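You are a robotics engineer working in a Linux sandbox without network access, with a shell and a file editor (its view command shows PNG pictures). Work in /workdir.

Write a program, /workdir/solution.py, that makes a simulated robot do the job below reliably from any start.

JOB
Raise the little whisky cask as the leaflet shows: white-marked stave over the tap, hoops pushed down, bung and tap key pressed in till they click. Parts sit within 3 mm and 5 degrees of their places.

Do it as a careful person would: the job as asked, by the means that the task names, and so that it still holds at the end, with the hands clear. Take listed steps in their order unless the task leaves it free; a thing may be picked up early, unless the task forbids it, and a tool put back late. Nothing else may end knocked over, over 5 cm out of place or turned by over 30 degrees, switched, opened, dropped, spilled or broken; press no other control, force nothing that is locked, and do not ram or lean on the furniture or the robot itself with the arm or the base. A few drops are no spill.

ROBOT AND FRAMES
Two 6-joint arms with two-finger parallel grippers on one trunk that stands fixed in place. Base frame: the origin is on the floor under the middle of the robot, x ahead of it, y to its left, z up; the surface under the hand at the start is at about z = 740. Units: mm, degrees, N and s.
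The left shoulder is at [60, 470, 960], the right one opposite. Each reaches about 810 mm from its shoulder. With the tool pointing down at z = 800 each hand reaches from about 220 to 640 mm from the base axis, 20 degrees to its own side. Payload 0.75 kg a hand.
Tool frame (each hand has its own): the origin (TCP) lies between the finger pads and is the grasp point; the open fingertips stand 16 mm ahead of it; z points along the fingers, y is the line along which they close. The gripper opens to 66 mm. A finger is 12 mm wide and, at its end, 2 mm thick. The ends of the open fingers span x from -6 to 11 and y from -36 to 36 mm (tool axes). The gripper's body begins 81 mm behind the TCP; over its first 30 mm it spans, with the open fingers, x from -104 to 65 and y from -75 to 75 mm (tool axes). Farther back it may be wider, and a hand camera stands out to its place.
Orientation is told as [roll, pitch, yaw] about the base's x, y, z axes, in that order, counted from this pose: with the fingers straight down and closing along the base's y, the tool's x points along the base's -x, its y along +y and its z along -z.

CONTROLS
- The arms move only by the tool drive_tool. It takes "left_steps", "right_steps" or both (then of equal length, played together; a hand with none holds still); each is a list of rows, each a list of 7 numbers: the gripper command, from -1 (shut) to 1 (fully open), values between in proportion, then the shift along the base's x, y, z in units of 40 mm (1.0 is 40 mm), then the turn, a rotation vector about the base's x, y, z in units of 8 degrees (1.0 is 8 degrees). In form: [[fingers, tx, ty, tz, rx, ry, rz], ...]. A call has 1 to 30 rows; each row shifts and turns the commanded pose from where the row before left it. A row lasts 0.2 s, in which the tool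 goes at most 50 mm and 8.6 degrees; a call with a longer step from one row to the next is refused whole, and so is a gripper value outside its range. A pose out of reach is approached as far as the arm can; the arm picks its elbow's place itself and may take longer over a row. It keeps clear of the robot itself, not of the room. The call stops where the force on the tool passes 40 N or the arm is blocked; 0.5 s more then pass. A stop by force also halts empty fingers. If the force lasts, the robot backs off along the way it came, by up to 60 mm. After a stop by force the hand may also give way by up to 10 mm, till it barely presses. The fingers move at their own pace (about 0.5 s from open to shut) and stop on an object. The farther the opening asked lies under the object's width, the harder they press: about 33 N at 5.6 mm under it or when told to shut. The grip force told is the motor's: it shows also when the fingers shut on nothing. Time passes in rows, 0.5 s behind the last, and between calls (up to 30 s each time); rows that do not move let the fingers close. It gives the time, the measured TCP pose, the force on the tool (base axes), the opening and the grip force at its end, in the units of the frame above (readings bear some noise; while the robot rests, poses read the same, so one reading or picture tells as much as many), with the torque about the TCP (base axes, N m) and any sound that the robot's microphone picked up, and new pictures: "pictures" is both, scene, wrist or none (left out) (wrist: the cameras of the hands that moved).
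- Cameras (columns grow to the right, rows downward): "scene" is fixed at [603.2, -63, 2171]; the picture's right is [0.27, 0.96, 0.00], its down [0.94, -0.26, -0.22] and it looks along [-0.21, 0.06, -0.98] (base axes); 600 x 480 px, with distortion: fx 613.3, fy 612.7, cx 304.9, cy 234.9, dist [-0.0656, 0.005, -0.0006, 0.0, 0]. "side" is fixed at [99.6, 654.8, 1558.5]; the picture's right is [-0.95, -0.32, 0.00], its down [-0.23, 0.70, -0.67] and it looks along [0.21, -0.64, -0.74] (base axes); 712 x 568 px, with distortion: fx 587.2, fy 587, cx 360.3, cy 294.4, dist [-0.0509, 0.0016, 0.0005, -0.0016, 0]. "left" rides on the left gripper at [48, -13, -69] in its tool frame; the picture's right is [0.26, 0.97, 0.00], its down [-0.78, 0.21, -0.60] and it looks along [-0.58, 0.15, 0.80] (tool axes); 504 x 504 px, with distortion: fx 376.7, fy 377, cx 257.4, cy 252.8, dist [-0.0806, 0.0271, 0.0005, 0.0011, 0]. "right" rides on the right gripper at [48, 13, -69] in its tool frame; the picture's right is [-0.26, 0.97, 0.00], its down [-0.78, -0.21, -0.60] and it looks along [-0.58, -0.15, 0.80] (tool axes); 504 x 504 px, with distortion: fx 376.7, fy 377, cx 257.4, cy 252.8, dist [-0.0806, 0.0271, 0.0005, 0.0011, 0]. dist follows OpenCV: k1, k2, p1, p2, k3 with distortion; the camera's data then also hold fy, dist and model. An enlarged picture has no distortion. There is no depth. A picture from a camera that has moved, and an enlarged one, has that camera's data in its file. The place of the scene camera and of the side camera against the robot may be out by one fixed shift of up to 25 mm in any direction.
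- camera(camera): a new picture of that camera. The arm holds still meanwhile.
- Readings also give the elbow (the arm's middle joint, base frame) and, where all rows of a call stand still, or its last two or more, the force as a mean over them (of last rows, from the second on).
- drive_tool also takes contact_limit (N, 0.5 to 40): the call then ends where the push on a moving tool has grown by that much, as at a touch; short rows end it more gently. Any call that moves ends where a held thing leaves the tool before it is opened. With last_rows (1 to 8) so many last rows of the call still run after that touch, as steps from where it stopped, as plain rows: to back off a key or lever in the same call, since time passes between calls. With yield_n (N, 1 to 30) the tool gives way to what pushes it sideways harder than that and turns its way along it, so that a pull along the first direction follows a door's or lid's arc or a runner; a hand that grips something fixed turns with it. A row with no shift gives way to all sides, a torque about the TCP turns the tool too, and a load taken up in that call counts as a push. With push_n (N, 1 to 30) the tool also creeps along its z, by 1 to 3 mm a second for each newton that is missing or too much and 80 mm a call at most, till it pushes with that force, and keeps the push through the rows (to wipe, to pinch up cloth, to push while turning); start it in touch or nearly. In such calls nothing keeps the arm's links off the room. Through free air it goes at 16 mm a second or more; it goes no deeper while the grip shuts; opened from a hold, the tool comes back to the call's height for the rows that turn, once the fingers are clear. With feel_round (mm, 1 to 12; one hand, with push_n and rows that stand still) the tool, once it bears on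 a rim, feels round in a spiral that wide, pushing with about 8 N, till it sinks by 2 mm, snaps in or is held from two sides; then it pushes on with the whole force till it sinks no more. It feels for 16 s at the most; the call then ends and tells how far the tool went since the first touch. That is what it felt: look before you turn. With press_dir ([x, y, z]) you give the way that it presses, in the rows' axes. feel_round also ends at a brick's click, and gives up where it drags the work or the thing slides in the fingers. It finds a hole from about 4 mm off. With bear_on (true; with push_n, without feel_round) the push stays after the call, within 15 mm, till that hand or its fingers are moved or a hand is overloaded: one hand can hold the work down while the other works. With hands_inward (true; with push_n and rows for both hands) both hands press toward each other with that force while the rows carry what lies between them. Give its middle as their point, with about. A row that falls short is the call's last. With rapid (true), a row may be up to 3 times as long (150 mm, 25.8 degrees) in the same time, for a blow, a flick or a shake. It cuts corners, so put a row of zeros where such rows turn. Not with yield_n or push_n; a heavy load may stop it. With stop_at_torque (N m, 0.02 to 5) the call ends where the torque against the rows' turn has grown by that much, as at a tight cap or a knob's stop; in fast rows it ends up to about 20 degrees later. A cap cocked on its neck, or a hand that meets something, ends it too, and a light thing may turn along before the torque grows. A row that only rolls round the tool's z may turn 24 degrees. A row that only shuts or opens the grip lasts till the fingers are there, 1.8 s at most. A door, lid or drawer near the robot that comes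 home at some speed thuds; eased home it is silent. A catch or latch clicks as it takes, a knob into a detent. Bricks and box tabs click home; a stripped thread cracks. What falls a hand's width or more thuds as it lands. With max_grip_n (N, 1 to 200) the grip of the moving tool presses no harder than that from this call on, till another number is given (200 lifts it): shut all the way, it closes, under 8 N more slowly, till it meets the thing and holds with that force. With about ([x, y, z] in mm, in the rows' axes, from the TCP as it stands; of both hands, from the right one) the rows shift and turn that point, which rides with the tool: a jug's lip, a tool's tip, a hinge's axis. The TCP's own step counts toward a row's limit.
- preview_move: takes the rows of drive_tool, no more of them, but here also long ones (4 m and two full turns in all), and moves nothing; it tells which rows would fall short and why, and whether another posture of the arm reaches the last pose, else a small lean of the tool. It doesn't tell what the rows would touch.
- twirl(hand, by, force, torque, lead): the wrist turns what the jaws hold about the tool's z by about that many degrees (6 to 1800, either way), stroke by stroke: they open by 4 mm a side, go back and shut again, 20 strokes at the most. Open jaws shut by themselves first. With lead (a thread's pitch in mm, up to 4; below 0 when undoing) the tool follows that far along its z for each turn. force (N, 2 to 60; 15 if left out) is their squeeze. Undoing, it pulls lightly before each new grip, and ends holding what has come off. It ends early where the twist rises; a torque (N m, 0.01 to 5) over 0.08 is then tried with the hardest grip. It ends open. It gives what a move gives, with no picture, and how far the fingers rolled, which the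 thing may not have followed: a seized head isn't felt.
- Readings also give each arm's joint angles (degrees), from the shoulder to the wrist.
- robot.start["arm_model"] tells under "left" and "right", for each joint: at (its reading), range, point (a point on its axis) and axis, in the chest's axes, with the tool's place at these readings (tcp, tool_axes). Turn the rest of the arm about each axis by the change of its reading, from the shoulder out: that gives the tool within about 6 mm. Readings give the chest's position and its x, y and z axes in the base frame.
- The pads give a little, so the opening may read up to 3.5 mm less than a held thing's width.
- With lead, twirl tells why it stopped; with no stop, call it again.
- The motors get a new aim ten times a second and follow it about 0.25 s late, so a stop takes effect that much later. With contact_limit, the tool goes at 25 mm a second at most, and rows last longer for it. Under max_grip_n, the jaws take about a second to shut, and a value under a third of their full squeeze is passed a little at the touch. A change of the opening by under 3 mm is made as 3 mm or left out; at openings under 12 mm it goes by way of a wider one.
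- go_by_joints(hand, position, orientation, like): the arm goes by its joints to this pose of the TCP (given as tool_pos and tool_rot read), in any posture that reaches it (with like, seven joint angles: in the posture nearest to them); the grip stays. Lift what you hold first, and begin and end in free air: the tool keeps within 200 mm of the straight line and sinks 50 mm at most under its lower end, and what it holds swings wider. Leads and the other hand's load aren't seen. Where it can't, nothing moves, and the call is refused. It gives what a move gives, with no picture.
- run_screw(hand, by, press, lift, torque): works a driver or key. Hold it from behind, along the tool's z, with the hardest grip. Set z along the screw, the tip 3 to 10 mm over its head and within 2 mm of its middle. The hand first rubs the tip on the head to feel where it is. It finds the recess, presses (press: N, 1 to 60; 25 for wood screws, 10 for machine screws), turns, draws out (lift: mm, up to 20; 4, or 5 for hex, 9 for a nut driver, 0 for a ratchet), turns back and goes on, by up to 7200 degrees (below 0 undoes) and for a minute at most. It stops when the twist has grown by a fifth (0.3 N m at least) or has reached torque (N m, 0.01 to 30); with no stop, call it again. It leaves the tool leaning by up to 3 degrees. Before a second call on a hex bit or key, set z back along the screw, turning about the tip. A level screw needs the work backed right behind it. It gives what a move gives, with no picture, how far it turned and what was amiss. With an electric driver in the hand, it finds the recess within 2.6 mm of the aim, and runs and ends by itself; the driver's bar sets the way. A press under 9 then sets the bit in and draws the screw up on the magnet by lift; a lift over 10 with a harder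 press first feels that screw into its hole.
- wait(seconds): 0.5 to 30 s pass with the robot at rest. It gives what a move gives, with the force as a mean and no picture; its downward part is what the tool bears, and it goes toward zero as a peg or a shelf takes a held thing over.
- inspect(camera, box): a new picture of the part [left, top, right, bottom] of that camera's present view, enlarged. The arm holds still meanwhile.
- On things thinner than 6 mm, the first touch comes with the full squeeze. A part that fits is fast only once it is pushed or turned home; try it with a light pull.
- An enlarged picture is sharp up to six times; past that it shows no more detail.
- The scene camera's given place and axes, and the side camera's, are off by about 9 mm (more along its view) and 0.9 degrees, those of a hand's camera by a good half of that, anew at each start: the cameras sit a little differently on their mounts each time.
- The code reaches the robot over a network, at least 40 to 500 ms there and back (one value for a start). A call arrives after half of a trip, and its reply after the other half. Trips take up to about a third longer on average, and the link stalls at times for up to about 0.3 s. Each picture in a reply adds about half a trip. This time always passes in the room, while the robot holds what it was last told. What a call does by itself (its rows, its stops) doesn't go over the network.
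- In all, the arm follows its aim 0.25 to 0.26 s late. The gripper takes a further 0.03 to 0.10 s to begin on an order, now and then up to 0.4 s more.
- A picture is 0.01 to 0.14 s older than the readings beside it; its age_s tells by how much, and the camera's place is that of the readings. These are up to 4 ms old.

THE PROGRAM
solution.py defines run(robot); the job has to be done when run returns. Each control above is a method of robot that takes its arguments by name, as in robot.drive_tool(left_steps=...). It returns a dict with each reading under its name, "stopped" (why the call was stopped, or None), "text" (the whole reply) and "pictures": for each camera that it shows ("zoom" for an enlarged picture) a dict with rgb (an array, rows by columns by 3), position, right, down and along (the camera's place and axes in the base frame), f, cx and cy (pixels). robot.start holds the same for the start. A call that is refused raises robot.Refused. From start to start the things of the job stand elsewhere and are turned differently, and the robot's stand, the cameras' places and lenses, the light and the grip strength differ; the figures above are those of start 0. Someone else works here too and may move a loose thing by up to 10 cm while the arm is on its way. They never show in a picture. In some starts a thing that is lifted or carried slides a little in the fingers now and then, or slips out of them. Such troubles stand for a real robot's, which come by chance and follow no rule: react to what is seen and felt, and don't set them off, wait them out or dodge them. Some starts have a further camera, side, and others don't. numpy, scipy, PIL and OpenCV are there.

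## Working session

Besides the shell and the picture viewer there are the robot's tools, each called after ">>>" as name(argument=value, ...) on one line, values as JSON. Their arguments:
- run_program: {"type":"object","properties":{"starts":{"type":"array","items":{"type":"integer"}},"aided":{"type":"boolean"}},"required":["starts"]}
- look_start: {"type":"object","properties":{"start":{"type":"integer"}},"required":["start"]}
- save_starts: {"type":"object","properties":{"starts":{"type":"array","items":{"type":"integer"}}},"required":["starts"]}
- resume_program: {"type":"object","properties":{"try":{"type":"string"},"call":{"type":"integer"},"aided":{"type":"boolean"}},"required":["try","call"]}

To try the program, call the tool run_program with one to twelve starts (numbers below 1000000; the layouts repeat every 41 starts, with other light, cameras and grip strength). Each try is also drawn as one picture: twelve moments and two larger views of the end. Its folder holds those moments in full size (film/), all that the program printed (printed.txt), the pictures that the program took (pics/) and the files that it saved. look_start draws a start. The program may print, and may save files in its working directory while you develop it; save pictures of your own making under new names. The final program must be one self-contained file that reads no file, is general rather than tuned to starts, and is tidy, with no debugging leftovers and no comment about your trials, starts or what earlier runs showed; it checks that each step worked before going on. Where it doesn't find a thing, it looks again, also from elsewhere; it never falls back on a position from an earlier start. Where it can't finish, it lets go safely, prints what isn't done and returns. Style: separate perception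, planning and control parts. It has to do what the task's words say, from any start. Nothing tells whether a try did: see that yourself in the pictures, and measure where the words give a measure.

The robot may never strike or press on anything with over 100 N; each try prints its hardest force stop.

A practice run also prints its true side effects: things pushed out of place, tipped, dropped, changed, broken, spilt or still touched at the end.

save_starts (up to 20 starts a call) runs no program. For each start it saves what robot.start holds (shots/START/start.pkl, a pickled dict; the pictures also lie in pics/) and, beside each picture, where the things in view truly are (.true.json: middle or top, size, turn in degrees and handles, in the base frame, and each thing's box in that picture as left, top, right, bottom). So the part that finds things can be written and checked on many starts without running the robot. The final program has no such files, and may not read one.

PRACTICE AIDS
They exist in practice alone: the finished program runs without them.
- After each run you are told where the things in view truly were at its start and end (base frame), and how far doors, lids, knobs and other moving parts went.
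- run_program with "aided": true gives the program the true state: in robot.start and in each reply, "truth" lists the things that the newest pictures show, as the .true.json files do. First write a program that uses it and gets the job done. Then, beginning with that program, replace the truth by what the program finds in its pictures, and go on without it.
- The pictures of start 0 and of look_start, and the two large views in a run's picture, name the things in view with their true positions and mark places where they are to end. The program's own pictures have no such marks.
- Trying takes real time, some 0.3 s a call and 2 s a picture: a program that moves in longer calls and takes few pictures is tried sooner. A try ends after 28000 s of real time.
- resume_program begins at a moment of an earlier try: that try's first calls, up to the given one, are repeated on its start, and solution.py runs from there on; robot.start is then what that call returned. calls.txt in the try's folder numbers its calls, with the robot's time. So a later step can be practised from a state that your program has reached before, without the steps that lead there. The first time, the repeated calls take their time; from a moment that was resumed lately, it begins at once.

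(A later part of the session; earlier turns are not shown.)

```bash
cd /workdir; cat src/25_world.py src/40_things.py
```

```text
# ======================================================================================
# What is known of the bench and the arms
# ======================================================================================
# The bench's frame has its origin on the table under the cask's axis; the tap points along -x.

BASE_POSE = standing(0, 0, 0, 180)
RACK_POSE = standing(11.0, 135.9, 0)
HOLDER_POSE = standing(-15.6, -305.6, 0)
FIXTURES = [(BASE, BASE_POSE), (RACK, RACK_POSE), (HOLDER, HOLDER_POSE)]
FIXTURE_SOLIDS = [solid.placed(pose) for shape, pose in FIXTURES for solid in shape.solids]
LOOSE_LAYER = block(-900, 900, -900, 900, -200, 42)
KEEP_OUT = [block(-160, 700, 395, 1200, 0, 150), block(120, 700, -500, -315, 365, 560), block(420, 900, -900, 1200, 0, 900)]
PLATE = block(-500, 117, -700, 700, -400, -125)
LEAFLET_WIDTH = 425.0
LIMB = drum(45, -30, 330, sides=8)
LEAN = 5.0
CASK_TOP = 202.3


def stave_seat(place, lift=0.0, out=0.0, lean=LEAN):
    """A stave's pose at one of the twelve places, counted from the tap; lift goes along the liner."""
    inner_edge = Pose(about_x(-lean), (0, -BASE.FOOT_APOTHEM - out + lift * np.tan(LEAN * RAD), BASE.FLOOR + lift))
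    return standing(0, 0, 0, 270 + 30 * place) @ inner_edge @ Pose(t=(0, -STAVE.THICKNESS / 2, 0))


def leaflet_solid(width):
    return Solid([(x, y, z) for y in (-width / 2, width / 2) for x, z in ((-6, 0), (150, 330), (300, 330), (300, 0))])


def alike(shape, pose):
    """The poses that look the same as this one."""
    return [pose @ Pose(about_z(angle)) for angle in range(0, 360, shape.period)]


def table_grid(spacing):
    return grid(np.arange(-200, 265, spacing), np.arange(-372, 405, spacing), [0])


def cask_radius(z):
    return 66.03 - (z - BASE.FLOOR) * np.tan(LEAN * RAD)


def groove_place(pose):
    """The place at which a stave with this pose stands, or None if it is not at the groove."""
    if length(pose.t[:2]) < 80 and pose.t[2] > 50 and pose.R[2, 2] > 0.9:
        return round((azimuth_of(pose.t) - 180) / 30) % 12
    return None


class Thing:
    """A loose part and the pose in which it is to end.  Its pose is None while nobody knows where it is."""

    def __init__(self, name, shape, home=None, pose=None):
        self.name, self.shape, self.home, self.pose = name, shape, home, pose
        self.sure, self.clicked = pose is not None, False

    @property
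    def centre(self):
        return self.pose(self.shape.skin.mean(0))

    @property
    def on_table(self):
        return self.centre[2] < 45

    def has_arrived(self):
        """Whether it is at its home, but for being pushed the last of the way."""
        offset = self.home.local(self.pose.t)
        if self.shape is STAVE:
            return groove_place(self.pose) is not None and abs(offset[0]) < 3.5 and length(offset[1:]) < 5
        if self.shape in HOOPS:
            rim = self.pose(circle(self.shape.radius, 0, 12)[:, :3])[:, 2] - CASK_TOP
            return length(offset[:2]) < 12 and not self.on_table and rim.mean() < -0.8 and rim.max() < 1.5
        return length(offset[:2]) < 4 and abs(offset[2]) < (3 if self.shape is LID else 14) and self.pose.R[2, 2] > 0.98

    def stands_off(self):
        """How far a stave's upper part is from the liner."""
        return STAVE.CHEST[1] - self.home.local(self.pose(STAVE.CHEST))[1]

    def is_home(self, height=1.5, angle=3.3):
        """Whether it sits at its place, with something to spare."""
        offset = self.home.inverse() @ self.pose
        twist = abs(wrap(azimuth_of(offset.R[:, 0]), 180)) if self.shape is KEY else 0
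        return self.has_arrived() and offset.t[2] < height and max(twist, angle_between(offset.R[:, 2], EZ)) < angle

    def solids(self):
        return [] if self.pose is None else [solid.placed(self.pose) for solid in self.shape.solids]


class Arm:
    """One arm: its readings, what it holds, and the calibration that turns readings into true poses."""

    def __init__(self, hand, start):
        self.hand, self.chain = hand, Chain(hand, start)
        self.offsets, self.mount, self.stand = np.zeros(6), Pose(), standing(-400, 0, -TABLE)
        self.held, self.grip = None, None
        self.read(start)

    def read(self, reply):
        told = self.chain.joints_of(reply[self.hand + "_joint angles"])
        pose = pose_from_reading(reply[self.hand + "_tool_pos"], reply[self.hand + "_tool_rot"])
        J, weights = self.chain.jacobian(told), np.array([0.1, 0.1, 0.1, 1, 1, 1])
        self.q = told + np.linalg.solve(J.T * weights @ J + np.eye(6), J.T * weights @ self.chain.tool(told).step_to(pose))
        self.width = reply[self.hand + "_gripper_width"]
        if self.held:
            self.held.pose = self.tool @ self.grip.inverse()

    @property
    def tool(self):
        return self.tool_at(self.q)

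    def tool_at(self, q):
        return self.stand @ self.chain.tool(q + self.offsets)

    def jacobian(self, point=(0, 0, 0)):
        """The step over the bench of a point of the tool's frame, for one degree of each joint."""
        return np.kron(np.eye(2), self.stand.R) @ self.chain.jacobian(self.q + self.offsets, self.stand.local(self.tool(point)))

    def joints_for(self, tool, spare=0.0):
        """The readings that go with a tool pose; not numbers unless all joints have that much to spare."""
        q = self.chain.solve(self.stand.inverse() @ tool) - self.offsets
        usable = ((q > JOINT_LOW + spare) & (q < JOINT_HIGH - spare)).all(-1, keepdims=True)
        return np.where(usable, q, np.nan)

    def balls(self, q, width, load=()):
        """Centres and radii of balls that stand for the arm, the hand and points that it carries."""
        tool, joints, _ = self.chain.links(q + self.offsets)
        hand = np.vstack([hand_balls(round(width)), np.c_[np.reshape(load, (-1, 3)), np.zeros(len(load))]])
        share = np.linspace(0, 1, 7)[:, None]
        limbs = [joints[..., [a], :] * (1 - share) + joints[..., [a + 1], :] * share for a in (1, 2)]
        centres = np.concatenate([tool(hand[:, :3])] + limbs, -2)
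        return self.stand(centres), np.r_[hand[:, 3], np.full(14, 42.0)]

    def solids(self):
        """The hand and the limbs, as far as they hide things."""
        joints = self.stand(self.chain.links(self.q + self.offsets)[1])
        limbs = [LIMB.placed(Pose(axes_from(joints[a + 1] - joints[a], (0.1, 1, 0.2)), joints[a])) for a in (1, 2)]
        return limbs + [solid.placed(self.tool) for solid in hand_solids(round(self.width))]


class World:
    """The arms and the parts.  A grip is the tool's pose in the frame of the thing it holds."""

    def __init__(self, start):
        self.arms = [Arm(hand, start) for hand in HANDS]
        self.staves = [Thing("stave", STAVE, pose=RACK_POSE @ RACK.slot(index)) for index in range(12)]
        self.hoops = [Thing(size + " hoop", shape, standing(0, 0, z))
                      for size, shape, z in zip(("large", "medium", "small"), HOOPS, (95.7, 135.7, 175.5))]
        self.lid = Thing("lid", LID, standing(0, 0, CASK_TOP - LID.UNDERSIDE))
        self.bung = Thing("bung", BUNG, self.lid.home.shifted((LID.TOP - BUNG.SHANK + 1.2) * EZ))
        self.key = Thing("tap key", KEY, standing(-BASE.TAP_X, 0, BASE.TAP_TOP - KEY.SHANK, 90))
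        self.loose = self.hoops + [self.lid, self.bung, self.key]
        self.things = self.staves + self.loose
        self.leaflet = leaflet_solid(720).placed(standing(215, 0, 0))

    def other(self, arm):
        return self.arms[1 - self.arms.index(arm)]

    def shoulders(self):
        return np.array([arm.stand(arm.chain.shoulder) for arm in self.arms])

    def solids(self, without=()):
        left, right = self.shoulders()
        plate = PLATE.placed(Pose(axes_from(EZ, left - right), (left + right) / 2))
        parts = [solid for thing in self.things if thing not in without for solid in thing.solids()]
        return FIXTURE_SOLIDS + [plate, self.leaflet] + parts




# ======================================================================================
# Perception: where the loose things are
# ======================================================================================

class Sighting:
    """A pose read from pictures; support is the share that was found of the count of edges expected there."""

    def __init__(self, pose, support=0.0, count=0, contrast=1.0):
        self.pose, self.support, self.count, self.contrast = pose, support, count, contrast
        self.quality = support - 0.6 * (1 - contrast)
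        self.merit = (self.quality - 0.25) * np.sqrt(count)
        self.good = self.quality > 0.5 and self.merit > 1.8


def shifts(*directions):
    return np.array([np.r_[direction, 0, 0, 0] for direction in directions], float)


def swing(axis, pivot=(0, 0, 0)):
    """A turn about an axis through a pivot, as a motion about the origin."""
    return np.r_[np.cross(pivot, axis) * RAD, axis][None]


def match(shots, shape, guess, others, motions, spread, trials=()):
    """Fit a shape near a guess.  Motions are in its own frame; trials are mixes of them to start from."""
    motions = np.c_[motions[:, :3] @ guess.R.T, motions[:, 3:] @ guess.R.T]
    step = np.zeros(len(motions))
    if len(trials):
        trials, scores = np.pad(trials, ((0, 0), (0, len(motions) - trials.shape[1]))), np.zeros(len(trials))
        for shot in shots:
            edges = seen_edges(shot, [(shape, guess)], others, clipped=False)
            own = moved_edges(guess.inverse(), edges[::1 + len(edges) // 90])
            scores += edge_scores(shot, own, guess.moved(trials @ motions), 2.0)[0]
        step = trials[np.argmax(scores - 0.01 * np.abs(scores).max() * np.linalg.norm(trials / spread, axis=1))]
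    for reaches in ((5, 4), (3, 2)):
        pose = guess.moved(step @ motions)
        views = [(shot, moved_edges(guess @ pose.inverse(), seen_edges(shot, [(shape, pose)], others))) for shot in shots]
        fit = fit_edges(views, guess.t, spread, reaches, motions, step)
        step = fit.step
    return Sighting(guess.moved(step @ motions), fit.support, fit.count)


def best_of(sightings):
    return max(sightings, key=lambda sighting: sighting.merit, default=Sighting(None))


def share_off_cloth(shot, points, blur):
    """For many groups of points: the share that is in view, and the share of those that is not on bare cloth."""
    shown = shot.shows(points)
    mask = cv2.dilate(shot.off_cloth, np.ones((blur, blur), np.uint8))
    columns, rows = np.moveaxis(np.clip(shot.project(points), 0, shot.size - 1).astype(int), -1, 0)
    return shown.mean(1), (shown * mask[rows, columns]).sum(1) / np.maximum(shown.sum(1), 1)


def scan_table(shot, shape, others, count=3):
    """The poses in which a shape most likely lies on the table, going by one picture."""
    guesses = []
    for rest, sketch in shape.rests:
        rest = rest.shifted(-rest(sketch[:, :3]).mean(0) * (1, 1, 0))
        points = rest(sketch[:, :3])
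        level, radius = points[:, 2].mean(), np.linalg.norm(points[:, :2], axis=1).max()
        is_round = shape.period < 180 and rest.R[2, 2] > 0.99
        core = points[::6] if is_round and radius > 40 else circle(3, level, 3)[:, :3]
        spots = table_grid(3 if radius > 40 else 2)
        spots = spots[np.linalg.norm(spots - shot.pose.t, axis=1) < 560]
        shown, filled = share_off_cloth(shot, spots[:, None] + core, 7 if len(core) > 3 else 1)
        spots = spots[(shown > 0.45) & (filled > 0.8)]
        spots = spots[share_off_cloth(shot, spots[:, None] + circle(radius + 12, level, 12)[:, :3], 1)[1] < 0.65]
        if len(core) == 3:
            spots = spots[unhidden(spots + level * EZ, shot.pose.t, [*others, *shot.blockers], 3)]
        if len(spots):
            spot, yaw = grid(range(len(spots)), np.arange(0, 360, 360 if is_round else 12 if radius < 40 else 4)).T
            poses = Pose(about_z(yaw), spots[spot.astype(int)])
            scores, shown = edge_scores(shot, sketch, poses @ rest, 2.0)
            scores = scores / np.maximum(shown, 0.7 * len(sketch))
            features = np.c_[poses.t, 12 * poses.R[:, :2, 0]]
            guesses += [(scores[best], poses[best] @ rest) for best in peaks(scores, features, 12, count)]
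    return [pose for score, pose in sorted(guesses, key=lambda guess: -guess[0])[:count] if score > 0.15]


def find_leaflet(shots):
    """The pose of the leaflet's foot, from where the cloth ends; None if that is not clear."""
    half = LEAFLET_WIDTH / 2
    paper = line((5, -half, 0), (5, half, 0), 24)[:, :3]
    cloth = np.vstack([paper[1::2] - 10 * EX, grid([5], np.outer((-1, 1), half + np.array([8, 22, 36])).ravel(), [0])])
    area, votes = grid(np.arange(150, 370, 2), np.arange(-450, 450, 2), [0]), 0
    for shot in shots:
        shown = shot.shows(area) & unhidden(area, shot.pose.t, shot.blockers)
        bare = shot.sample(shot.oddness, shot.project(area).reshape(110, 450, 2)) < 0.025
        votes = votes + shown.reshape(110, 450) * np.where(bare, -2, 1)
    x, y, yaw = grid(np.arange(200, 315, 3), span(180, 8), span(9, 0.75)).T
    poses = Pose(about_z(yaw), np.c_[x, y, 0 * x])
    on_paper, on_cloth = (np.sign(votes)[tuple(((poses(points)[..., :2] - (150, -450)) // 2).astype(int).T)].mean(0)
                          for points in (paper, cloth))
    scores = on_paper - on_cloth
    return poses[scores.argmax()] if scores.max() > 1.3 else None


def contrast(shots, shape, pose, others):
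    """Near 1 if the shape's silhouette differs from the cloth and the cloth shows round it."""
    inside, around = [], []
    clouds = [pose(solid.corners) for solid in shape.solids]
    for shot in shots:
        clear = (shot.free > 0) & ~shot.silhouette([solid.corners for solid in [*others, *shot.blockers]], 2)
        inside += shot.off_cloth[clear & shot.silhouette(clouds)].tolist()
        around += shot.off_cloth[clear & shot.silhouette(clouds, 5) & ~shot.silhouette(clouds, 2)].tolist()
    return np.mean(inside) - np.mean(around) if inside and around else 0.0


def on_the_table(shots, shape, guess, others, doubt):
    """A thing on the table, looked for within doubt (mm) of a guess."""
    x, y, up = guess.R
    middle = shape.skin.mean(0)
    motions = np.vstack([shifts(x, y), swing(up, middle), shifts(up), swing(x, middle), swing(y, middle)])
    is_round = shape.period < 180 and up[2] > 0.99
    step = max(0.7, doubt / 9)
    trials = grid(span(doubt, step), span(doubt, step), [0] if is_round else span(12, 3))
    found = match(shots, shape, guess, others, motions, (doubt, doubt, 0.01 if is_round else 8, 0.4, 0.2, 0.2), trials)
    return Sighting(found.pose, found.support, found.count, contrast(shots, shape, found.pose, others))


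IN_GROOVE = np.vstack([shifts(EX), swing(EX), shifts(EZ, EY), swing(EZ), swing(EY)])


def stave_in_groove(shots, place, others):
    """A stave at its place may lean on the liner as it should, stand upright, lean out, or sit on the rim."""
    spread, trials = (3, 0.6, 0.4, 0.6, 2, 0.15), grid(span(4, 1), span(1, 0.33))
    seated = match(shots, STAVE, stave_seat(place), others, IN_GROOVE, spread, grid(span(4, 1)))
    if seated.support > 0.72 and seated.good:
        return seated
    guesses = [stave_seat(place, 0, 0.5, lean) for lean in (2.5, 0, -3.5, -7)] + [stave_seat(place, BASE.RIM - BASE.FLOOR, 5, 7.5)]
    other = best_of(match(shots, STAVE, guess, others, IN_GROOVE, spread, trials) for guess in guesses)
    return other if other.support > seated.support + 0.12 and other.merit > seated.merit else seated


def stave_in_slot(shots, guess, others):
    return match(shots, STAVE, guess, others, IN_GROOVE, (0.7, 1.0, 0.3, 0.5, 1.5, 0.2), grid(span(1, 1), span(6, 0.33)))


def on_the_cask(shots, thing, others):
    """A thing at its home, or held up over it, perhaps askew."""
    shape, home = thing.shape, thing.home
    motions = np.vstack([shifts(EZ), swing(EX), swing(EY), swing(EZ), shifts(EX, EY)])
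    tilts, yaws = span(9 if shape in HOOPS or shape is LID else 0, 1.5), span(15 if shape is KEY else 0, 3)
    spread = (4, 5, 5, 8 if shape is KEY else 0.01, 1.5, 1.5)
    heights = np.arange(0, CASK_TOP + 5 - home.t[2] if shape in HOOPS else 17, 8)
    found = best_of(match(shots, shape, home.shifted(height * EZ), others, motions, spread, grid(span(5, 1), tilts, tilts, yaws))
                    for height in heights)
    found.pose = max(alike(shape, found.pose), key=lambda pose: pose.R[:, 0] @ thing.pose.R[:, 0])
    return found


def at_rest(shots, thing, others):
    """A resting thing, looked for about where it is believed to be."""
    if thing.on_table:
        return on_the_table(shots, thing.shape, thing.pose, others, 6)
    if thing.shape is not STAVE:
        return on_the_cask(shots, thing, others)
    place = groove_place(thing.pose)
    return stave_in_slot(shots, thing.pose, others) if place is None else stave_in_groove(shots, place, others)


def whiteness(shots, stave):
    """How pale a stave's top is; wood has far less blue than red."""
    top = stave.pose([(x, 0, STAVE.LENGTH) for x in (-6, 0, 6)])
    hues = [shot.sample(shot.hue, shot.project(top)).mean(0) for shot in shots
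            if shot.shows(top).all() and unhidden(top, shot.pose.t, shot.blockers).all()]
    return np.median([hue[2] / hue[0] for hue in hues] or [0])


def in_the_fingers(shots, arm, others):
    """A held thing may have slid along the pads and swung between them; a hoop also droops."""
    x, y, z = arm.grip.R.T
    pad, shape = arm.grip(PAD), arm.held.shape
    lever = np.linalg.norm(shape.skin - pad, axis=1).max()
    droops = shape in HOOPS
    motions = np.vstack([swing(y, pad), shifts(x, z), swing(x, pad), swing(z, pad), shifts(y)])
    spread = (6, 3, 3, 5 if droops else 0.7, 3 if droops else 1.5, 0.6)
    swings = span(15, min(3, 100 / lever))
    if droops:
        trials = grid(span(3, 1.5), [0], [0], span(10, 1)), grid(swings, [0], span(3, 1.5), span(10, 1), span(4, 1))
    else:
        trials = grid(swings), grid(swings, span(6, 1.2), span(6, 1.2))
    swung, slid = (match(shots, shape, arm.held.pose, others, motions, spread, some) for some in trials)
    return slid if slid.support > swung.support + 0.04 else swung
```

```bash
cd /workdir; cat tmp/lg.sh; tmp/lg.sh 017_start32 186 246
```

```text
#!/bin/bash
# lg.sh RUN FROM TO [regex to drop]
grep -v "${4:-look\|travel\|   line\|settle\|pressing}" /workdir/runs/$1/log.txt | awk -v a=$2 -v b=$3 '$1>=a && $1<=b {$2=""; print}' | sed 's/TRUE-seen/T/; s/, /,/g; s/ c 1.00//' | cut -c1-150
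186  at_rest stave8>4 1 sup 0.90 n 20 home[1.0,-0.0,-0.0,0.1,0.0,0.1] T [0.4,1.5,-0.3] tilt 5
186  at_rest stave10>3 1 sup 0.84 n 32 home[1.5,-0.1,0.0,0.0,0.0,0.3] T [0.5,1.4,-0.3] tilt 5
186  TAKE left stave11>2 grip 90 slant 45 [75.0,320.9,5.0] yaw 0 tilt 0
189  at_rest stave11>2 1 sup 1.00 n 25 [75.0,320.9,5.0] yaw 0 tilt 0 T [0.0,0.0,-0.0] tilt 0
192  shut 7.6
197  TEXT right hand out of reach,approached as far as the arm can: row 15 (row 15: the arm would meet the robot's body; short by 12.0 mm and 7.0 degr
198  in_fingers 2 sup 0.75 n 16 [-3.4,-0.7,0.6,-0.3,1.6,0.2] T [1.2,-1.3,-0.0] tilt 3
205  lowered False [2.0,-5.0,6.2,-0.3,-1.9,0.2]
209  TEXT right hand out of reach,approached as far as the arm can: row 1 (row 1: the arm would meet the robot's body; short by 25.0 mm and 7.0 degree
210  in_fingers 2 sup 0.81 n 16 [0.6,0.2,0.7,0.1,-0.5,0.0] T [0.2,1.4,-0.4] tilt 2
217  lowered True [-0.5,-0.9,0.1,-0.3,-0.2,0.0]
221  at_rest stave0>0 1 sup 0.52 n 23 BAD home[-0.1,-0.5,-0.5,5.0,0.0,-0.4] T [0.1,1.8,-0.2] tilt 0
221  at_rest stave11>2 1 sup 0.94 n 16 home[-31.1,8.4,0.8,0.1,2.6,-30.7] T [-0.7,1.3,-0.4] tilt 5
221  TAKE right stave11>2 grip 24 slant 7 home[-31.1,8.4,0.8,0.1,2.6,-30.7]
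224  TEXT right hand out of reach,approached as far as the arm can: row 1 (row 1: the arm would meet the robot's body; short by 24.0 mm and 8.0 degree
225  at_rest stave11>2 1 sup 0.00 n 0 BAD home[-34.2,10.2,0.9,0.0,2.6,-29.9] T [1.0,-1.9,-0.3] tilt 5
226  TEXT right hand out of reach,approached as far as the arm can: row 1 (row 1: the arm would meet the robot's body; short by 32.0 mm and 8.0 degree
228  MISHAP the fingers do not get round the stave
234  at_rest stave11>2 2 sup 0.42 n 59 BAD home[-32.0,9.0,0.8,0.1,2.6,-29.1] T [-17.3,48.3,-0.3] tilt 0
238  at_rest stave11>2 2 sup 0.33 n 60 BAD home[1.9,-0.1,0.0,-0.2,0.0,-0.0] T [23.9,-13.4,0.7] tilt 14
238  SEARCH ['stave11>2']
242  FOUND stave11>2 [-168.1,-58.5,4.5] yaw -92 tilt 90 T [0.2,-1.7,4.5] tilt 86
242  MISHAP the stave is out of sight or out of reach
242  MISHAP the stave is out of sight or out of reach
242  MISHAP the stave is out of sight or out of reach
```

```bash
cd /workdir; grep -h TEXT runs/01[5-7]*/log.txt | cut -c1-230 | head -30; grep -c TEXT runs/01[5-7]*/log.txt; cat src/dev_trace.py
```

```text
 494  857.9 TEXT heard: thud
 866 1814.3 TEXT heard: snap
  24   56.2 TEXT 3.79 times; it has an f, cx and cy of its own
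  25   56.2 TEXT 3.85 times; it has an f, cx and cy of its own
  26   56.2 TEXT 3.86 times; it has an f, cx and cy of its own
  27   56.2 TEXT 3.35 times; it has an f, cx and cy of its own
  28   56.2 TEXT 3.39 times; it has an f, cx and cy of its own
  29   56.2 TEXT 3.39 times; it has an f, cx and cy of its own
  30   56.2 TEXT 3.00 times; it has an f, cx and cy of its own
  31   56.2 TEXT 2.90 times; it has an f, cx and cy of its own
  32   56.2 TEXT 2.88 times; it has an f, cx and cy of its own
  33   56.2 TEXT 2.67 times; it has an f, cx and cy of its own
  34   56.2 TEXT 2.60 times; it has an f, cx and cy of its own
  35   56.2 TEXT 2.78 times; it has an f, cx and cy of its own
 458  844.6 TEXT heard: thud
 842 1553.4 TEXT heard: snap
 684 1304.4 TEXT heard: snap
 479  993.1 TEXT heard: thud
 792 1421.3 TEXT heard: snap
 883 1579.5 TEXT heard: snap
 937 1861.7 TEXT stopped in row 7 (right hand): the held thing left the tool; the commanded pose is now the measured one
 952 1888.8 TEXT stopped in row 6 (right hand): the held thing left the tool; the commanded pose is now the measured one
1039 2040.6 TEXT heard: snap
1083 2132.3 TEXT heard: snap
 197  375.5 TEXT right hand out of reach, approached as far as the arm can: row 15 (row 15: the arm would meet the robot's body; short by 12.0 mm and 7.0 degrees)
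 209  388.6 TEXT right hand out of reach, approached as far as the arm can: row 1 (row 1: the arm would meet the robot's body; short by 25.0 mm and 7.0 degrees)
 224  411.5 TEXT right hand out of reach, approached as far as the arm can: row 1 (row 1: the arm would meet the robot's body; short by 24.0 mm and 8.0 degrees)
 226  413.2 TEXT right hand out of reach, approached as far as the arm can: row 1 (row 1: the arm would meet the robot's body; short by 32.0 mm and 8.0 degrees)
runs/015_start0/log.txt:1
runs/015_start14/log.txt:1
runs/015_start2/log.txt:0
runs/015_start3/log.txt:0
runs/015_start7/log.txt:0
runs/016_start2/log.txt:12
runs/017_start0/log.txt:2
runs/017_start1/log.txt:1
runs/017_start10/log.txt:1
runs/017_start14/log.txt:0
runs/017_start2/log.txt:2
runs/017_start21/log.txt:4
runs/017_start3/log.txt:0
runs/017_start32/log.txt:4
runs/017_start4/log.txt:0
runs/017_start5/log.txt:0
runs/017_start6/log.txt:0
runs/017_start7/log.txt:0

# ---------------- dev only ----------------
import faulthandler, pickle, time, traceback, os, sys, glob
LIMIT = 5400
class Trace:
    def __init__(s, robot):
        s.robot, s.start, s.Refused, s.n, s.t = robot, robot.start, robot.Refused, 0, robot.start['time_s']
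        s.f = open('log.pkl', 'wb'); s.txt = open('log.txt', 'w'); s.t0 = time.time(); s.truth = robot.start.get('truth'); s.last = robot.start
    def dump(s, kind, d):
        pickle.dump((kind, s.n, d), s.f); s.f.flush()
    def note(s, *a):
        print(f'{s.n:4d} {s.t:6.1f}', *a, file=s.txt, flush=True)
    def __getattr__(s, name):
        def f(**k):
            if time.time() - s.t0 > LIMIT - 60: raise SystemExit('dev time limit')
            r = getattr(s.robot, name)(**k); s.n += 1; s.t = r.get('time_s', s.t); s.last = r
            if r.get('pictures'): s.truth = r.get('truth')
            s.dump('call', dict(name=name, args=k, reply={a: b for a, b in r.items() if a not in ('pictures', 'truth', 'text')}))
            if r.get('stopped'): s.note('STOPPED', r['stopped'])
            extra = [l for l in r['text'].split('\n') if not l.startswith(('left_', 'right_', 'time_s', 'chest', 'left joints', 'right joints', 'truth')) and 'pics/' not in l and l.strip() not in ('', 'taken')]
            if extra: s.note('TEXT', ' | '.join(extra)[:300])
            if PRESSING: h = PRESSING[0]; s.note('   pressing', r[h + '_tool_pos'], 'F', r[h + '_ft_force'], 'w', r[h + '_gripper_width'])
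            return r
        return f
TR = JOB = None; PRESSING = []
def note(*a):
    if TR: TR.note(*a)
def P_(p): return None if p is None else (p.R.copy(), p.t.copy())
def wrap_(cls, name, before=None, after=None):
    old = getattr(cls, name) if cls else globals()[name]
    @functools.wraps(old)
    def new(self, *a, **k):
        if before: before(self, *a, **k)
        r = old(self, *a, **k)
        if after: after(self, r, *a, **k)
        return r
    setattr(cls, name, new) if cls else globals().update({name: new})
def r1(v): return np.round(v, 1).tolist()
def nm(t): return t.name + (str(JOB.world.staves.index(t)) + '>' + str(t.home and groove_place(t.home)) if t.shape is STAVE else '')
def sg(s): return f'sup {s.support:.2f} n {s.count} c {s.contrast:.2f}' + ('' if s.good else ' BAD')
def where(t, p):
    if p is None: return None
    if t.home is not None and p.t[2] > 45: return 'home' + str(r1(Pose().step_to(max(alike(t.shape, t.home), key=lambda h: h.R[:, 0] @ p.R[:, 0]).inverse() @ p)))
    return str(r1(p.t)) + f' yaw {azimuth_of(p.R[:, 0]):.0f} tilt {angle_between(p.R[:, 2], EZ):.0f}'
def truth_of(t, p):
    if not TR.truth or p is None or getattr(JOB, 'off', None) is None: return ''
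    h = {STAVE: 70, LID: 17}.get(t.shape, 7); c = p(h * EZ)
    ts = [x for x in TR.truth if t.name in x['name']]
    if not ts: return ''
    x = min(ts, key=lambda x: length(x['centre'] - JOB.off - c))
    return f"TRUE-seen {r1(x['centre'] - JOB.off - c)} tilt {x['tilt']}"
def _shot(self, shot, *a, **k):
    shot.n = TR.n; shot.told = shot.pose; shot.pic = self.servo.reply['pictures'][self.arm.hand]
def _sight(self, ok, shot, *a, **k):
    arm = self.arm
    note('  look', arm.hand, ok, 'miss', r1(length(shot.told((0, 0, 200)) - shot.pose((0, 0, 200)))), 'doubt', r1(self.calibration.doubt(arm.q)[0]))
    jpg = cv2.imencode('.jpg', shot.rgb[..., ::-1], [cv2.IMWRITE_JPEG_QUALITY, 94, cv2.IMWRITE_JPEG_SAMPLING_FACTOR, cv2.IMWRITE_JPEG_SAMPLING_FACTOR_444])[1]
    TR.dump('shot', dict(hand=arm.hand, pic=dict(shot.pic, rgb=None), jpg=jpg, pose=P_(shot.pose), told=P_(shot.told), tool=P_(arm.tool), q=arm.q, width=arm.width, ok=ok,
        blockers=[(b.corners.astype('f4'), b.planes.astype('f4')) for b in shot.blockers], grips=[P_(a.grip) for a in self.world.arms],
        things=[(t.name, P_(t.pose), t.sure) for t in self.world.things], held=[a.held and self.world.things.index(a.held) for a in self.world.arms], truth=TR.truth))
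wrap_(Hand, 'shoot', after=_shot); wrap_(Hand, 'sight', after=_sight)
def _line(self, r, tool, *a, **k): note('   line', self.arm.hand, 'err', r1(tool.step_to(self.arm.tool)[:3]), 'F', self.reply[self.arm.hand + '_ft_force'], 'w', self.arm.width)
def _settle(self, r, tool, *a, **k): note('   settle', 'err', r1(tool.step_to(self.arm.tool)))
def _travel(self, r, P, *a, **k): note('   travel', self.arm.hand, 'err', r1(self.arm.tool_at(P).step_to(self.arm.tool)[:3]), 'q', np.round(self.arm.q).astype(int).tolist())
wrap_(Servo, 'line', after=_line); wrap_(Servo, 'settle', after=_settle); wrap_(Hand, 'move', after=_travel)
wrap_(Servo, 'shut', after=lambda s, r: note('  shut', s.arm.width))
wrap_(Servo, 'press', before=lambda s, f, p, *a: (PRESSING.append(s.arm.hand), note(' PRESS', r1(f), 'at', r1(s.arm.tool(p)), 'r', r1(length(s.arm.tool(p)[:2])), *map(r1, a))),
      after=lambda s, r, f, p, *a: (PRESSING.clear(), note(' pressed to', r1(s.arm.tool(p)), 'r', r1(length(s.arm.tool(p)[:2])), 'click', s.clicked)))
wrap_(Hand, 'take', before=lambda s, t, g: note('TAKE', s.arm.hand, nm(t), 'grip', [x is g for x in grips_for(t.shape)].index(True), 'slant', round(angle_between((t.pose @ g.pose).R[:, 2], -EZ)), where(t, t.pose)))
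wrap_(Hand, 'lower', after=lambda s, r, st, *a: note(' lowered', r, r1(st.pose.step_to(s.arm.held.pose))))
for _n in ('push_in', 'push_down'):
    wrap_(Hand, _n, before=lambda s, p, n=_n: note(n.upper(), s.arm.hand, 'az', round(azimuth_of(p.outward)), 'slant', round(angle_between(p.tool.R[:, 2], -EZ)), 'r', r1(length(p.point[:2])), 'z', r1(p.point[2]), 'depth', r1(p.depth)))
wrap_(None, 'at_rest', after=lambda shots, s, t, o: note(' at_rest', nm(t), len(shots), sg(s), where(t, s.pose), truth_of(t, s.pose)))
wrap_(None, 'in_the_fingers', after=lambda shots, s, arm, o: note(' in_fingers', len(shots), sg(s), r1(Pose().step_to(arm.held.pose.inverse() @ s.pose)), truth_of(arm.held, s.pose)))
def _picked(self, r, shot, things):
    for t in things:
        if t.pose is not None: note('FOUND', nm(t), where(t, t.pose), truth_of(t, t.pose))
wrap_(Lookout, 'pick_out', after=_picked)
wrap_(Lookout, 'search_table', before=lambda s, things, *a: note('SEARCH', [nm(t) for t in things]))
wrap_(None, 'find_leaflet', after=lambda s, p: note('LEAFLET', p and r1(p.t)))
wrap_(Mishap, '__init__', before=lambda s, *a: note('MISHAP', *a))
class Pk(pickle.Pickler):
    def persistent_id(s, o):
        if isinstance(o, Trace): return 'TR'
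        if isinstance(o, dict) and 'text' in o: return 'None'
        if isinstance(o, type) and globals().get(o.__name__) is o and o.__module__ == Pose.__module__: return o.__name__
        if isinstance(o, Shape):
            for k, v in globals().items():
                if v is o: return k
                if isinstance(v, (list, tuple)) and k.isupper():
                    for i, x in enumerate(v):
                        if x is o: return f'{k}[{i}]'
class Upk(pickle.Unpickler):
    def persistent_load(s, k): return eval(k)
def ck_name(r): return 'ck_' + '_'.join(f'{x:.0f}' for x in r['left_tool_pos'] + r['right_tool_pos']) + '.pkl'
def checkpoint(job, label):
    with open(ck_name(TR.last), 'wb') as f: Pk(f).dump(job)
    note('CHECKPOINT', label)
def restore(start):
    here = np.array(start['left_tool_pos'] + start['right_tool_pos'])
    best = min(glob.glob('/workdir/runs/*/ck_*_*.pkl'), key=lambda f: (round(length(np.array(os.path.basename(f)[3:-4].split('_'), float) - here) / 4), f))
    note('RESTORED', best)
    return Upk(open(best, 'rb')).load()
class Steps(list):
    def __delitem__(s, k):
        list.__delitem__(s, k)
        if s:
            hand = next(iter(JOB.hands.values())); hand.servo.call('wait', seconds=0.5); checkpoint(JOB, 'before ' + s[0][0])
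def dev_work(job): job.work()
if os.path.exists('/workdir/src/dev_extra.py'): exec(open('/workdir/src/dev_extra.py').read())
def run(robot):
    global TR, JOB
    faulthandler.dump_traceback_later(LIMIT, exit=True, file=open('hang.txt', 'w'))
    TR = Trace(robot)
    try:
        if TR.t > 1: JOB = restore(TR.start)
        else:
            JOB = Cooper(TR); JOB.to_do = Steps(JOB.to_do)
            JOB.off = next((np.r_[np.array(t['centre'][:2]) - (11, 135.9), 740] for t in TR.start.get('truth', ()) if 'marked' in t['name']), None)
        dev_work(JOB)
    except BaseException: note(traceback.format_exc()); print(traceback.format_exc()[-400:])
    print('calls', TR.n, 'sim', TR.t, 'real', round(time.time() - TR.t0))
    faulthandler.cancel_dump_traceback_later()
```

```bash
cd /workdir; cat src/50_paths.py src/60_servo.py; cat tmp/dev.py
```

```text
# ======================================================================================
# Planning: clearance and free paths
# ======================================================================================

class Room:
    """Tells how much room an arm, with this opening and load, has in given postures."""
    PLENTY = 40.0

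    def __init__(self, arm, solids, width, load=(), other=None):
        self.arm, self.width, self.load = arm, width, load
        self.solids = list(solids) + KEEP_OUT
        self.lows = np.array([solid.low for solid in self.solids])
        self.highs = np.array([solid.high for solid in self.solids])
        self.other = None
        if other is not None:
            centres, radii = other.balls(other.q, other.width)
            coarse = (radii > 0) | (np.arange(len(radii)) % 9 == 0)
            self.other = centres[coarse], np.maximum(radii[coarse], 8) + (40 if other.held else 10)

    def at(self, q, plenty=PLENTY, tips_on_table=False):
        centres, radii = self.arm.balls(np.atleast_2d(q), self.width, self.load)
        count = len(centres)
        centres, radii = centres.reshape(-1, 3), np.tile(radii, count)
        low, high = (centres - (radii + plenty)[:, None]).T, (centres + (radii + plenty)[:, None]).T
        room = np.minimum(plenty, centres[:, 2] - radii + (np.where(radii > 0, -4, 3) if tips_on_table else 0))
        for index in np.flatnonzero(((self.lows < high.max(1)) & (self.highs > low.min(1))).all(1)):
            solid = self.solids[index]
            near = np.flatnonzero((low[2] < solid.high[2]) & (low[1] < solid.high[1]) & (high[1] > solid.low[1])
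                                  & (low[0] < solid.high[0]) & (high[0] > solid.low[0]))
            room[near] = np.minimum(room[near], solid.gap(centres[near]) - radii[near])
        if self.other is not None:
            some = np.flatnonzero((radii > 0) | (np.arange(len(radii)) % 5 == 0))
            room[some] = np.minimum(room[some], (cdist(centres[some], self.other[0]) - self.other[1]).min(1) - radii[some])
        return room.reshape(count, -1).min(1)


JOINT_LEVERS = np.array([8.0, 8.0, 6.0, 4.0, 4.0, 2.0])


def travel(a, b):
    """About how far (mm) the hand goes between two postures."""
    return np.linalg.norm((a - b) * JOINT_LEVERS, axis=-1)


def between(a, b, spacing):
    return a + (b - a) * np.linspace(0, 1, int(travel(a, b) / spacing) + 2)[:, None]


def stepping_stones(arm, ends, dice, count=700):
    """Postures to pass through: near a path's ends, round the cask, and anywhere between."""
    share = np.clip(dice.uniform(-0.6, 1.6, (count, 1)), 0, 1)
    mixed = ends[0] + share * (ends[1] - ends[0])
    tools = Pose(about_z(dice.uniform(-180, 180, count) * (dice.random(count) < 0.5)), np.zeros(3)) @ arm.tool_at(mixed)
    shifts = (dice.normal(0, 1, (count, 3)) + 0.7 * EZ) * dice.choice([25, 50, 100], (count, 1))
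    drawn_in = np.clip(mixed + dice.normal(0, 15, (count, 6)) + (0, -30, 25, 0, 0, 0), JOINT_LOW + 4, JOINT_HIGH - 4)
    stones = np.vstack([arm.joints_for(tools.shifted(shifts), 3), drawn_in[:count // 5]])
    stones = stones[np.isfinite(stones[:, 0])]
    return stones[np.argsort(travel(stones[:, None], ends).sum(1) * dice.uniform(1, 1.4, len(stones)))]


def find_path(room, start, goal):
    """Postures to go through by the joints, as far from everything as can be; None if there is no way."""
    ends = np.array([start, goal])
    at_ends, dice = room.at(ends), np.random.default_rng(0)

    def passable(q):
        needed = np.minimum(wanted, (at_ends - 2 + 0.1 * np.maximum(travel(q[:, None], ends) - 30, 0)).min(1))
        return room.at(q, wanted) >= needed

    def open_way(a, b):
        return all(passable(between(a, b, spacing)).all() for spacing in (70, max(wanted * 0.6, 6)))

    def straightened(path):
        kept = [0]
        while kept[-1] < len(path) - 1:
            ahead = range(len(path) - 1, kept[-1] + 1, -1)
            kept.append(next((k for k in ahead if open_way(path[kept[-1]], path[k])), kept[-1] + 1))
        return [path[k] for k in kept[1:]]

    for wanted in (24, 16, 10, 6):
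        if open_way(start, goal):
            return [goal]
        trees = [[[start]], [[goal]]]
        stones = stepping_stones(room.arm, ends, dice)
        for stone in stones[passable(stones)]:
            reached = []
            for tree in trees:
                branch = tree[travel(np.array([path[-1] for path in tree]), stone).argmin()]
                if open_way(branch[-1], stone):
                    tree.append(branch + [stone])
                    reached.append(branch)
            if len(reached) == 2:
                return straightened(reached[0] + [stone] + reached[1][::-1])
    return None


# ======================================================================================
# Control: moving the soft arms
# ======================================================================================

class Mishap(Exception):
    """A step did not go as planned."""


ROW_UNITS = np.array([40, 40, 40, 8, 8, 8.0])
ROW_TIME = 0.2
GIVE_PER_NM = np.array([0.15, 0.135, 0.113, 0.65, 0.45, 0.62])
FRICTION = np.array([0.15, 0.13, 0.34, 0.11, 0.15, 0.14])
FRICTION_PER_SAG = np.array([0.44, 0.59, 0.13, 0.23, 0.27, 0.44])
MM_PER_DEGREE = np.array([1, 1, 1, 4, 4, 4.0])


class Servo:
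    """Drives one arm.  Its joints sag and stick, so the commanded posture (the aim) has to lead them."""

    def __init__(self, robot, world, arm):
        self.robot, self.world, self.arm = robot, world, arm
        self.aim, self.aim_known, self.fingers = arm.q, False, 1.0
        self.reply, self.clicked = None, False

    def call(self, control, **arguments):
        try:
            self.reply = getattr(self.robot, control)(**arguments)
        except self.robot.Refused as refusal:
            raise Mishap(f"{control} was refused: {refusal}") from refusal
        for arm in self.world.arms if "left_tool_pos" in self.reply else ():
            arm.read(self.reply)
        self.clicked |= any(word in str(self.reply.get("heard")) for word in ("click", "snap"))
        if self.reply.get("stopped"):
            self.aim, self.aim_known = self.arm.q, False
            raise Mishap(self.reply["stopped"])

    def sag(self, q):
        tool, points, axes = self.arm.chain.links(q)
        torque = 0
        for mass, centre, joints in ((0.8, points[..., 2, :], 2), (0.65, points[..., 3, :], 3), (0.8, tool((-5, 0, -116)), 6)):
            lever = (np.cross(centre[..., None, :] - points, -EZ) * axes).sum(-1) / 1000
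            torque = torque + 9.81 * mass * lever * (np.arange(6) < joints)
        return GIVE_PER_NM * torque

    def friction(self, q):
        return FRICTION + FRICTION_PER_SAG * np.abs(self.sag(q))

    def aim_for(self, q, change=0.0):
        """The aim that lets the joints come to rest at q after moving by this change."""
        return q - self.sag(q) + self.friction(q) * np.clip(change / 0.06, -1, 1)

    def take_over(self):
        """Name the commanded pose outright, so that later rows count from a known one."""
        aim = self.aim_for(self.arm.q)
        pose = self.arm.chain.tool(aim)
        with contextlib.suppress(Mishap):
            self.call("go_by_joints", hand=self.arm.hand, position=pose.t.tolist(), orientation=angles_of(pose).tolist(),
                      like=np.insert(aim * self.arm.chain.signs, 2, 0).tolist())
            self.aim, self.aim_known = aim, True

    def play(self, aims, free=True):
        """Send these aims as rows.  Where a free move ends tells how the commanded pose has crept."""
        arm, chain, fine, expected = self.arm, self.arm.chain, [self.aim], self.arm.q
        for aim in aims:
            step = chain.tool(fine[-1]).step_to(chain.tool(aim))
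            parts = int(max(length(step[:3]) / 44, length(step[3:]) / 8.0)) + 1
            fine += list(np.linspace(fine[-1], aim, parts + 1)[1:])
            expected = expected + np.clip(0, aim - self.aim_for(expected, 1), aim - self.aim_for(expected, -1))
        poses = chain.tool(np.array(fine))
        rows = np.c_[np.full(len(fine) - 1, self.fingers), np.round(poses[:-1].step_to(poses[1:]) / ROW_UNITS, 6)]
        for first in range(0, len(rows), 30):
            self.call("drive_tool", **{arm.hand + "_steps": rows[first:first + 30].tolist()})
            self.aim = fine[min(first + 30, len(rows))]
        if free:
            surprise = arm.q - expected
            self.aim = self.aim + 0.2 * surprise / max(1, length(chain.jacobian(arm.q) @ surprise * MM_PER_DEGREE) / 5)

    def go(self, postures, speed):
        """Through these postures at about this speed (mm/s), easing in and out of each."""
        if not np.isfinite(postures).all():
            raise Mishap("a pose is out of reach")
        if not self.aim_known:
            self.take_over()
        aims, here = [], self.arm.q
        for q in postures:
            poses = self.arm.chain.tool(np.linspace(here, q, 9))
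            steps = poses[:-1].step_to(poses[1:]) * 8
            needed = max(np.linalg.norm(steps[:, :3], axis=1).max() / (speed * ROW_TIME),
                         np.linalg.norm(steps[:, 3:], axis=1).max() / min(7.5, speed / 12))
            pace = np.r_[0.25, 0.65, np.ones(int(needed - 0.8)), 0.65, 0.25] if needed > 1.8 else np.array([0.3, 0.7])
            aims += list(self.aim_for(here + np.outer(np.cumsum(pace) / pace.sum(), q - here), q - here))
            here = q
        self.play(aims + aims[-1:])

    def line(self, tool, speed):
        """In a straight line to a true tool pose."""
        start = self.arm.tool
        step = start.step_to(tool)
        shares = np.linspace(0, 1, int(length(step[:3]) / 18 + length(step[3:]) / 12) + 2)[1:]
        self.go(self.arm.joints_for(start.moved(np.outer(shares, step)), -2), speed)

    def toward(self, tool, limit=np.inf):
        """The change of the joints that takes the tool toward a pose, by at most limit (mm)."""
        J = self.arm.jacobian() * MM_PER_DEGREE[:, None]
        miss = self.arm.tool.step_to(tool) * MM_PER_DEGREE
        return np.linalg.solve(J.T @ J + np.eye(6), J.T @ miss * min(1, limit / max(length(miss), 1e-6)))

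    def settle(self, tool, tolerance, points=((0, 0, 0),), weights=(1, 1, 0.5), tries=5):
        """Correct what is left of a move, till these points of the tool's frame are near enough."""
        for _ in range(tries):
            if np.linalg.norm((tool(points) - self.arm.tool(points)) * weights, axis=1).max() < tolerance:
                break
            change = 0.9 * self.toward(tool, 6)
            self.play([self.aim_for(self.arm.q + change, change)] * 2)

    def press(self, force, point, depth):
        """Push a point of the tool's frame down by depth, with up to this force; a click ends the push."""
        arm, start, share, self.clicked = self.arm, self.arm.tool, 0.0, False
        sunk = gained = felt = 0.0
        with contextlib.suppress(Mishap):
            for _ in range(14):
                q = arm.joints_for(start.shifted(-sunk * EZ), -5)
                q = q if np.isfinite(q).all() else arm.q
                J = arm.jacobian(point)[:3]
                give = GIVE_PER_NM * (J.T @ force) / RAD / 1000
                share += min((depth - sunk - gained) / -(J @ give)[2], 0.4, 1 - felt)
                share = np.clip(share, 0.05, 1.9)
                aim = self.aim_for(q, 0.3 * give) + share * give
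                self.play(np.linspace(self.aim, aim, 4)[1:], free=False)
                gained = start(point)[2] - arm.tool(point)[2] - sunk
                sunk, felt = sunk + gained, -self.reply[arm.hand + "_ft_force"][2] / force[2]
                if self.clicked or sunk > depth - 0.8 or ((felt > 0.93 or share > 1.8) and gained < 0.5):
                    break
            self.play(np.linspace(self.aim, self.aim_for(arm.q), 4)[1:], free=False)

    def set_fingers(self, command, rows):
        """Work the fingers, with the joints' springs at ease."""
        if self.fingers != command:
            self.fingers = command
            self.play([self.aim_for(self.arm.q)] * rows, free=False)

    def open_to(self, width):
        self.set_fingers(min(width / 33 - 1, 1.0), 2)

    def shut(self):
        self.set_fingers(-1.0, 3)


import os,glob,pickle,json,time,sys
os.environ['OMP_NUM_THREADS']='1'; os.environ['OPENBLAS_NUM_THREADS']='1'
for f in sorted(glob.glob('/workdir/src/[0-9]*.py')): exec(compile(open(f).read(),f,'exec'))
np.set_printoptions(precision=2,suppress=True,linewidth=200)
def start_of(s): return pickle.load(open(f'/workdir/shots/{s%41}/start.pkl','rb'))
def canvas(shot,scale=1): return cv2.resize((255*(shot.rgb[...,::-1]/255)**0.7).astype(np.uint8),None,fx=scale,fy=scale,interpolation=cv2.INTER_CUBIC)
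def dots(im,uv,scale=1,col=(0,255,255)):
    for p in uv:
        q=((p+.5)*scale-.5)
        if abs(q).max()<5000: cv2.circle(im,(int(round(q[0]*8)),int(round(q[1]*8))),6,col,-1,cv2.LINE_AA,3)
    return im
def montage(ims,n,f='/workdir/tmp/a.png'):
    ims=list(ims)
    while len(ims)%n: ims.append(np.zeros_like(ims[0]))
    cv2.imwrite(f,np.vstack([np.hstack(ims[i:i+n]) for i in range(0,len(ims),n)]))
MARKED=pickle.load(open('/workdir/tmp/marked.pkl','rb'))
LAYOUTS={}
for _s,_m in sorted(MARKED.items()): LAYOUTS.setdefault(tuple(_m),_s)
def ideal_world(s):
    w=World(start_of(s))
    for a in w.arms: a.stand=standing(*(MARKED[s%41]-(11,135.9)),TABLE).inverse(); a.mount=a.chain.tool(a.q).inverse()@Shot(start_of(s)['pictures'][a.hand]).pose
    return w
def load(run):
    out=[]
    with open(glob.glob(f'/workdir/runs/{run}')[0]+'/log.pkl','rb') as f:
        try:
            while True: out.append(pickle.load(f))
        except (EOFError,pickle.UnpicklingError): pass
    return out
def shots_of(run,lo=0,hi=1e9):
    res=[]
    for kind,n,d in load(run):
        if kind=='shot' and lo<=n<=hi:
            if 'jpg' in d:
                sh=Shot(dict(d['pic'],rgb=cv2.imdecode(d['jpg'],1)[...,::-1])); sh.pose=Pose(*d['pose']); cover_fingers(sh,Pose(*d['tool']),d['width']); sh.blockers=[Solid(c,p.astype(float)) for c,p in d['blockers']]
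            else: sh=Shot(d['pic']); sh.pose=Pose(*d['pose']); sh.free=np.unpackbits(d['free'])[:504*504].reshape(504,504)
            sh.d=d; sh.n=n; res.append(sh)
    return res
def topview(shots,z=5,box=(-230,280,-400,400),res=1.0):
    xs=np.arange(box[1],box[0],-res); ys=np.arange(box[3],box[2],-res); P=grid(xs,ys,[z]); best=np.zeros(len(P)); out=np.zeros((len(P),3),np.uint8)
    for sh in shots:
        ok=sh.shows(P); sol=FIXTURE_SOLIDS+[STAVE.solids[0].placed(Pose(*p)) for n,p,_ in sh.d['things'] if n=='stave' and p]
        ok[ok]=unhidden(P[ok],sh.pose.t,[s for s in sol]); d=P-sh.pose.t; w=ok*(-d[:,2])/np.linalg.norm(d,axis=1)**3; take=w>best
        uv=np.round(sh.project(P[take])).astype(int); out[take]=canvas(sh)[uv[:,1],uv[:,0]]; best[take]=w[take]
    return out.reshape(len(xs),len(ys),3)
def zooms_of(run):
    res=collections.defaultdict(list)
    for kind,n,d in load(run):
        if kind=='zoom': sh=Shot(d['pic']); sh.pose=Pose(*d['pose']); sh.d=d; res[d['name']].append(sh)
    return res
def small(im,k): return cv2.resize(im,(k,k),interpolation=cv2.INTER_AREA)
def pfit(shots,model,p0,reaches=(14,10,7,5,4,3,3),sd=3,slack=.4,show=True):
    """model(p,eye)->visible edges (bench frame); each view may shift a bit"""
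    p=np.r_[p0,np.zeros(3*len(shots))].astype(float); n=len(p0); prior=np.r_[np.broadcast_to(1/np.array(sd,float),n),np.full(3*len(shots),3/slack)]; q0=p.copy()
    for reach in reaches:
        rows=[];rhs=[]
        for i,sh in enumerate(shots):
            def f(p): e,_=model(p[:n],sh); e=e.copy(); e[:,:3]+=p[n+3*i:n+3*i+3]; return e
            e=f(p); vis=model(p[:n],sh)[1]&sh.shows(e[:,:3]); px,nr=sh.edge_normals(e); off,found=sh.find_edges(px,nr,reach,1.0); ok=vis&found
            J=np.stack([((sh.project(f(p+.01*d)[:,:3])-px)*nr).sum(1)*100 if k<n or 0<=k-n-3*i<3 else np.zeros(len(e)) for k,d in enumerate(np.eye(len(p)))],1)
            rows.append(J[ok]); rhs.append(off[ok])
        J=np.vstack(rows); b=np.concatenate(rhs); d=np.zeros(len(p))
        for sc in (reach,reach/2,reach/3,reach/4):
            w=1/(1+((b-J@d)/sc)**2)**2; d=np.linalg.solve(J.T@(J*w[:,None])+np.diag(prior**2),J.T@(w*b)-prior**2*(p-q0))
        p+=d
    ims=[]
    for i,sh in enumerate(shots):
        e,vis=model(p[:n],sh); ims.append(dots(canvas(sh),sh.project(e[vis,:3]+p[n+3*i:n+3*i+3])))
    if show: print(p[:n].round(2),'support',(np.abs(b-J@d)<1.5).mean().round(2),'shifts',np.linalg.norm(p[n:].reshape(-1,3),axis=1).round(1))
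    return p[:n],ims
def lathe_model(rings,solids,x,y,sh,sides=()):
    eye=sh.pose.t-(x,y,0); e=np.vstack([circle(r,z,48) for r,z in rings]+[flanks(r,a,b,eye,6) for r,a,b in sides]); vis=unhidden(e[:,:3],eye,solids); e[:,:2]+=(x,y); return e,vis
```

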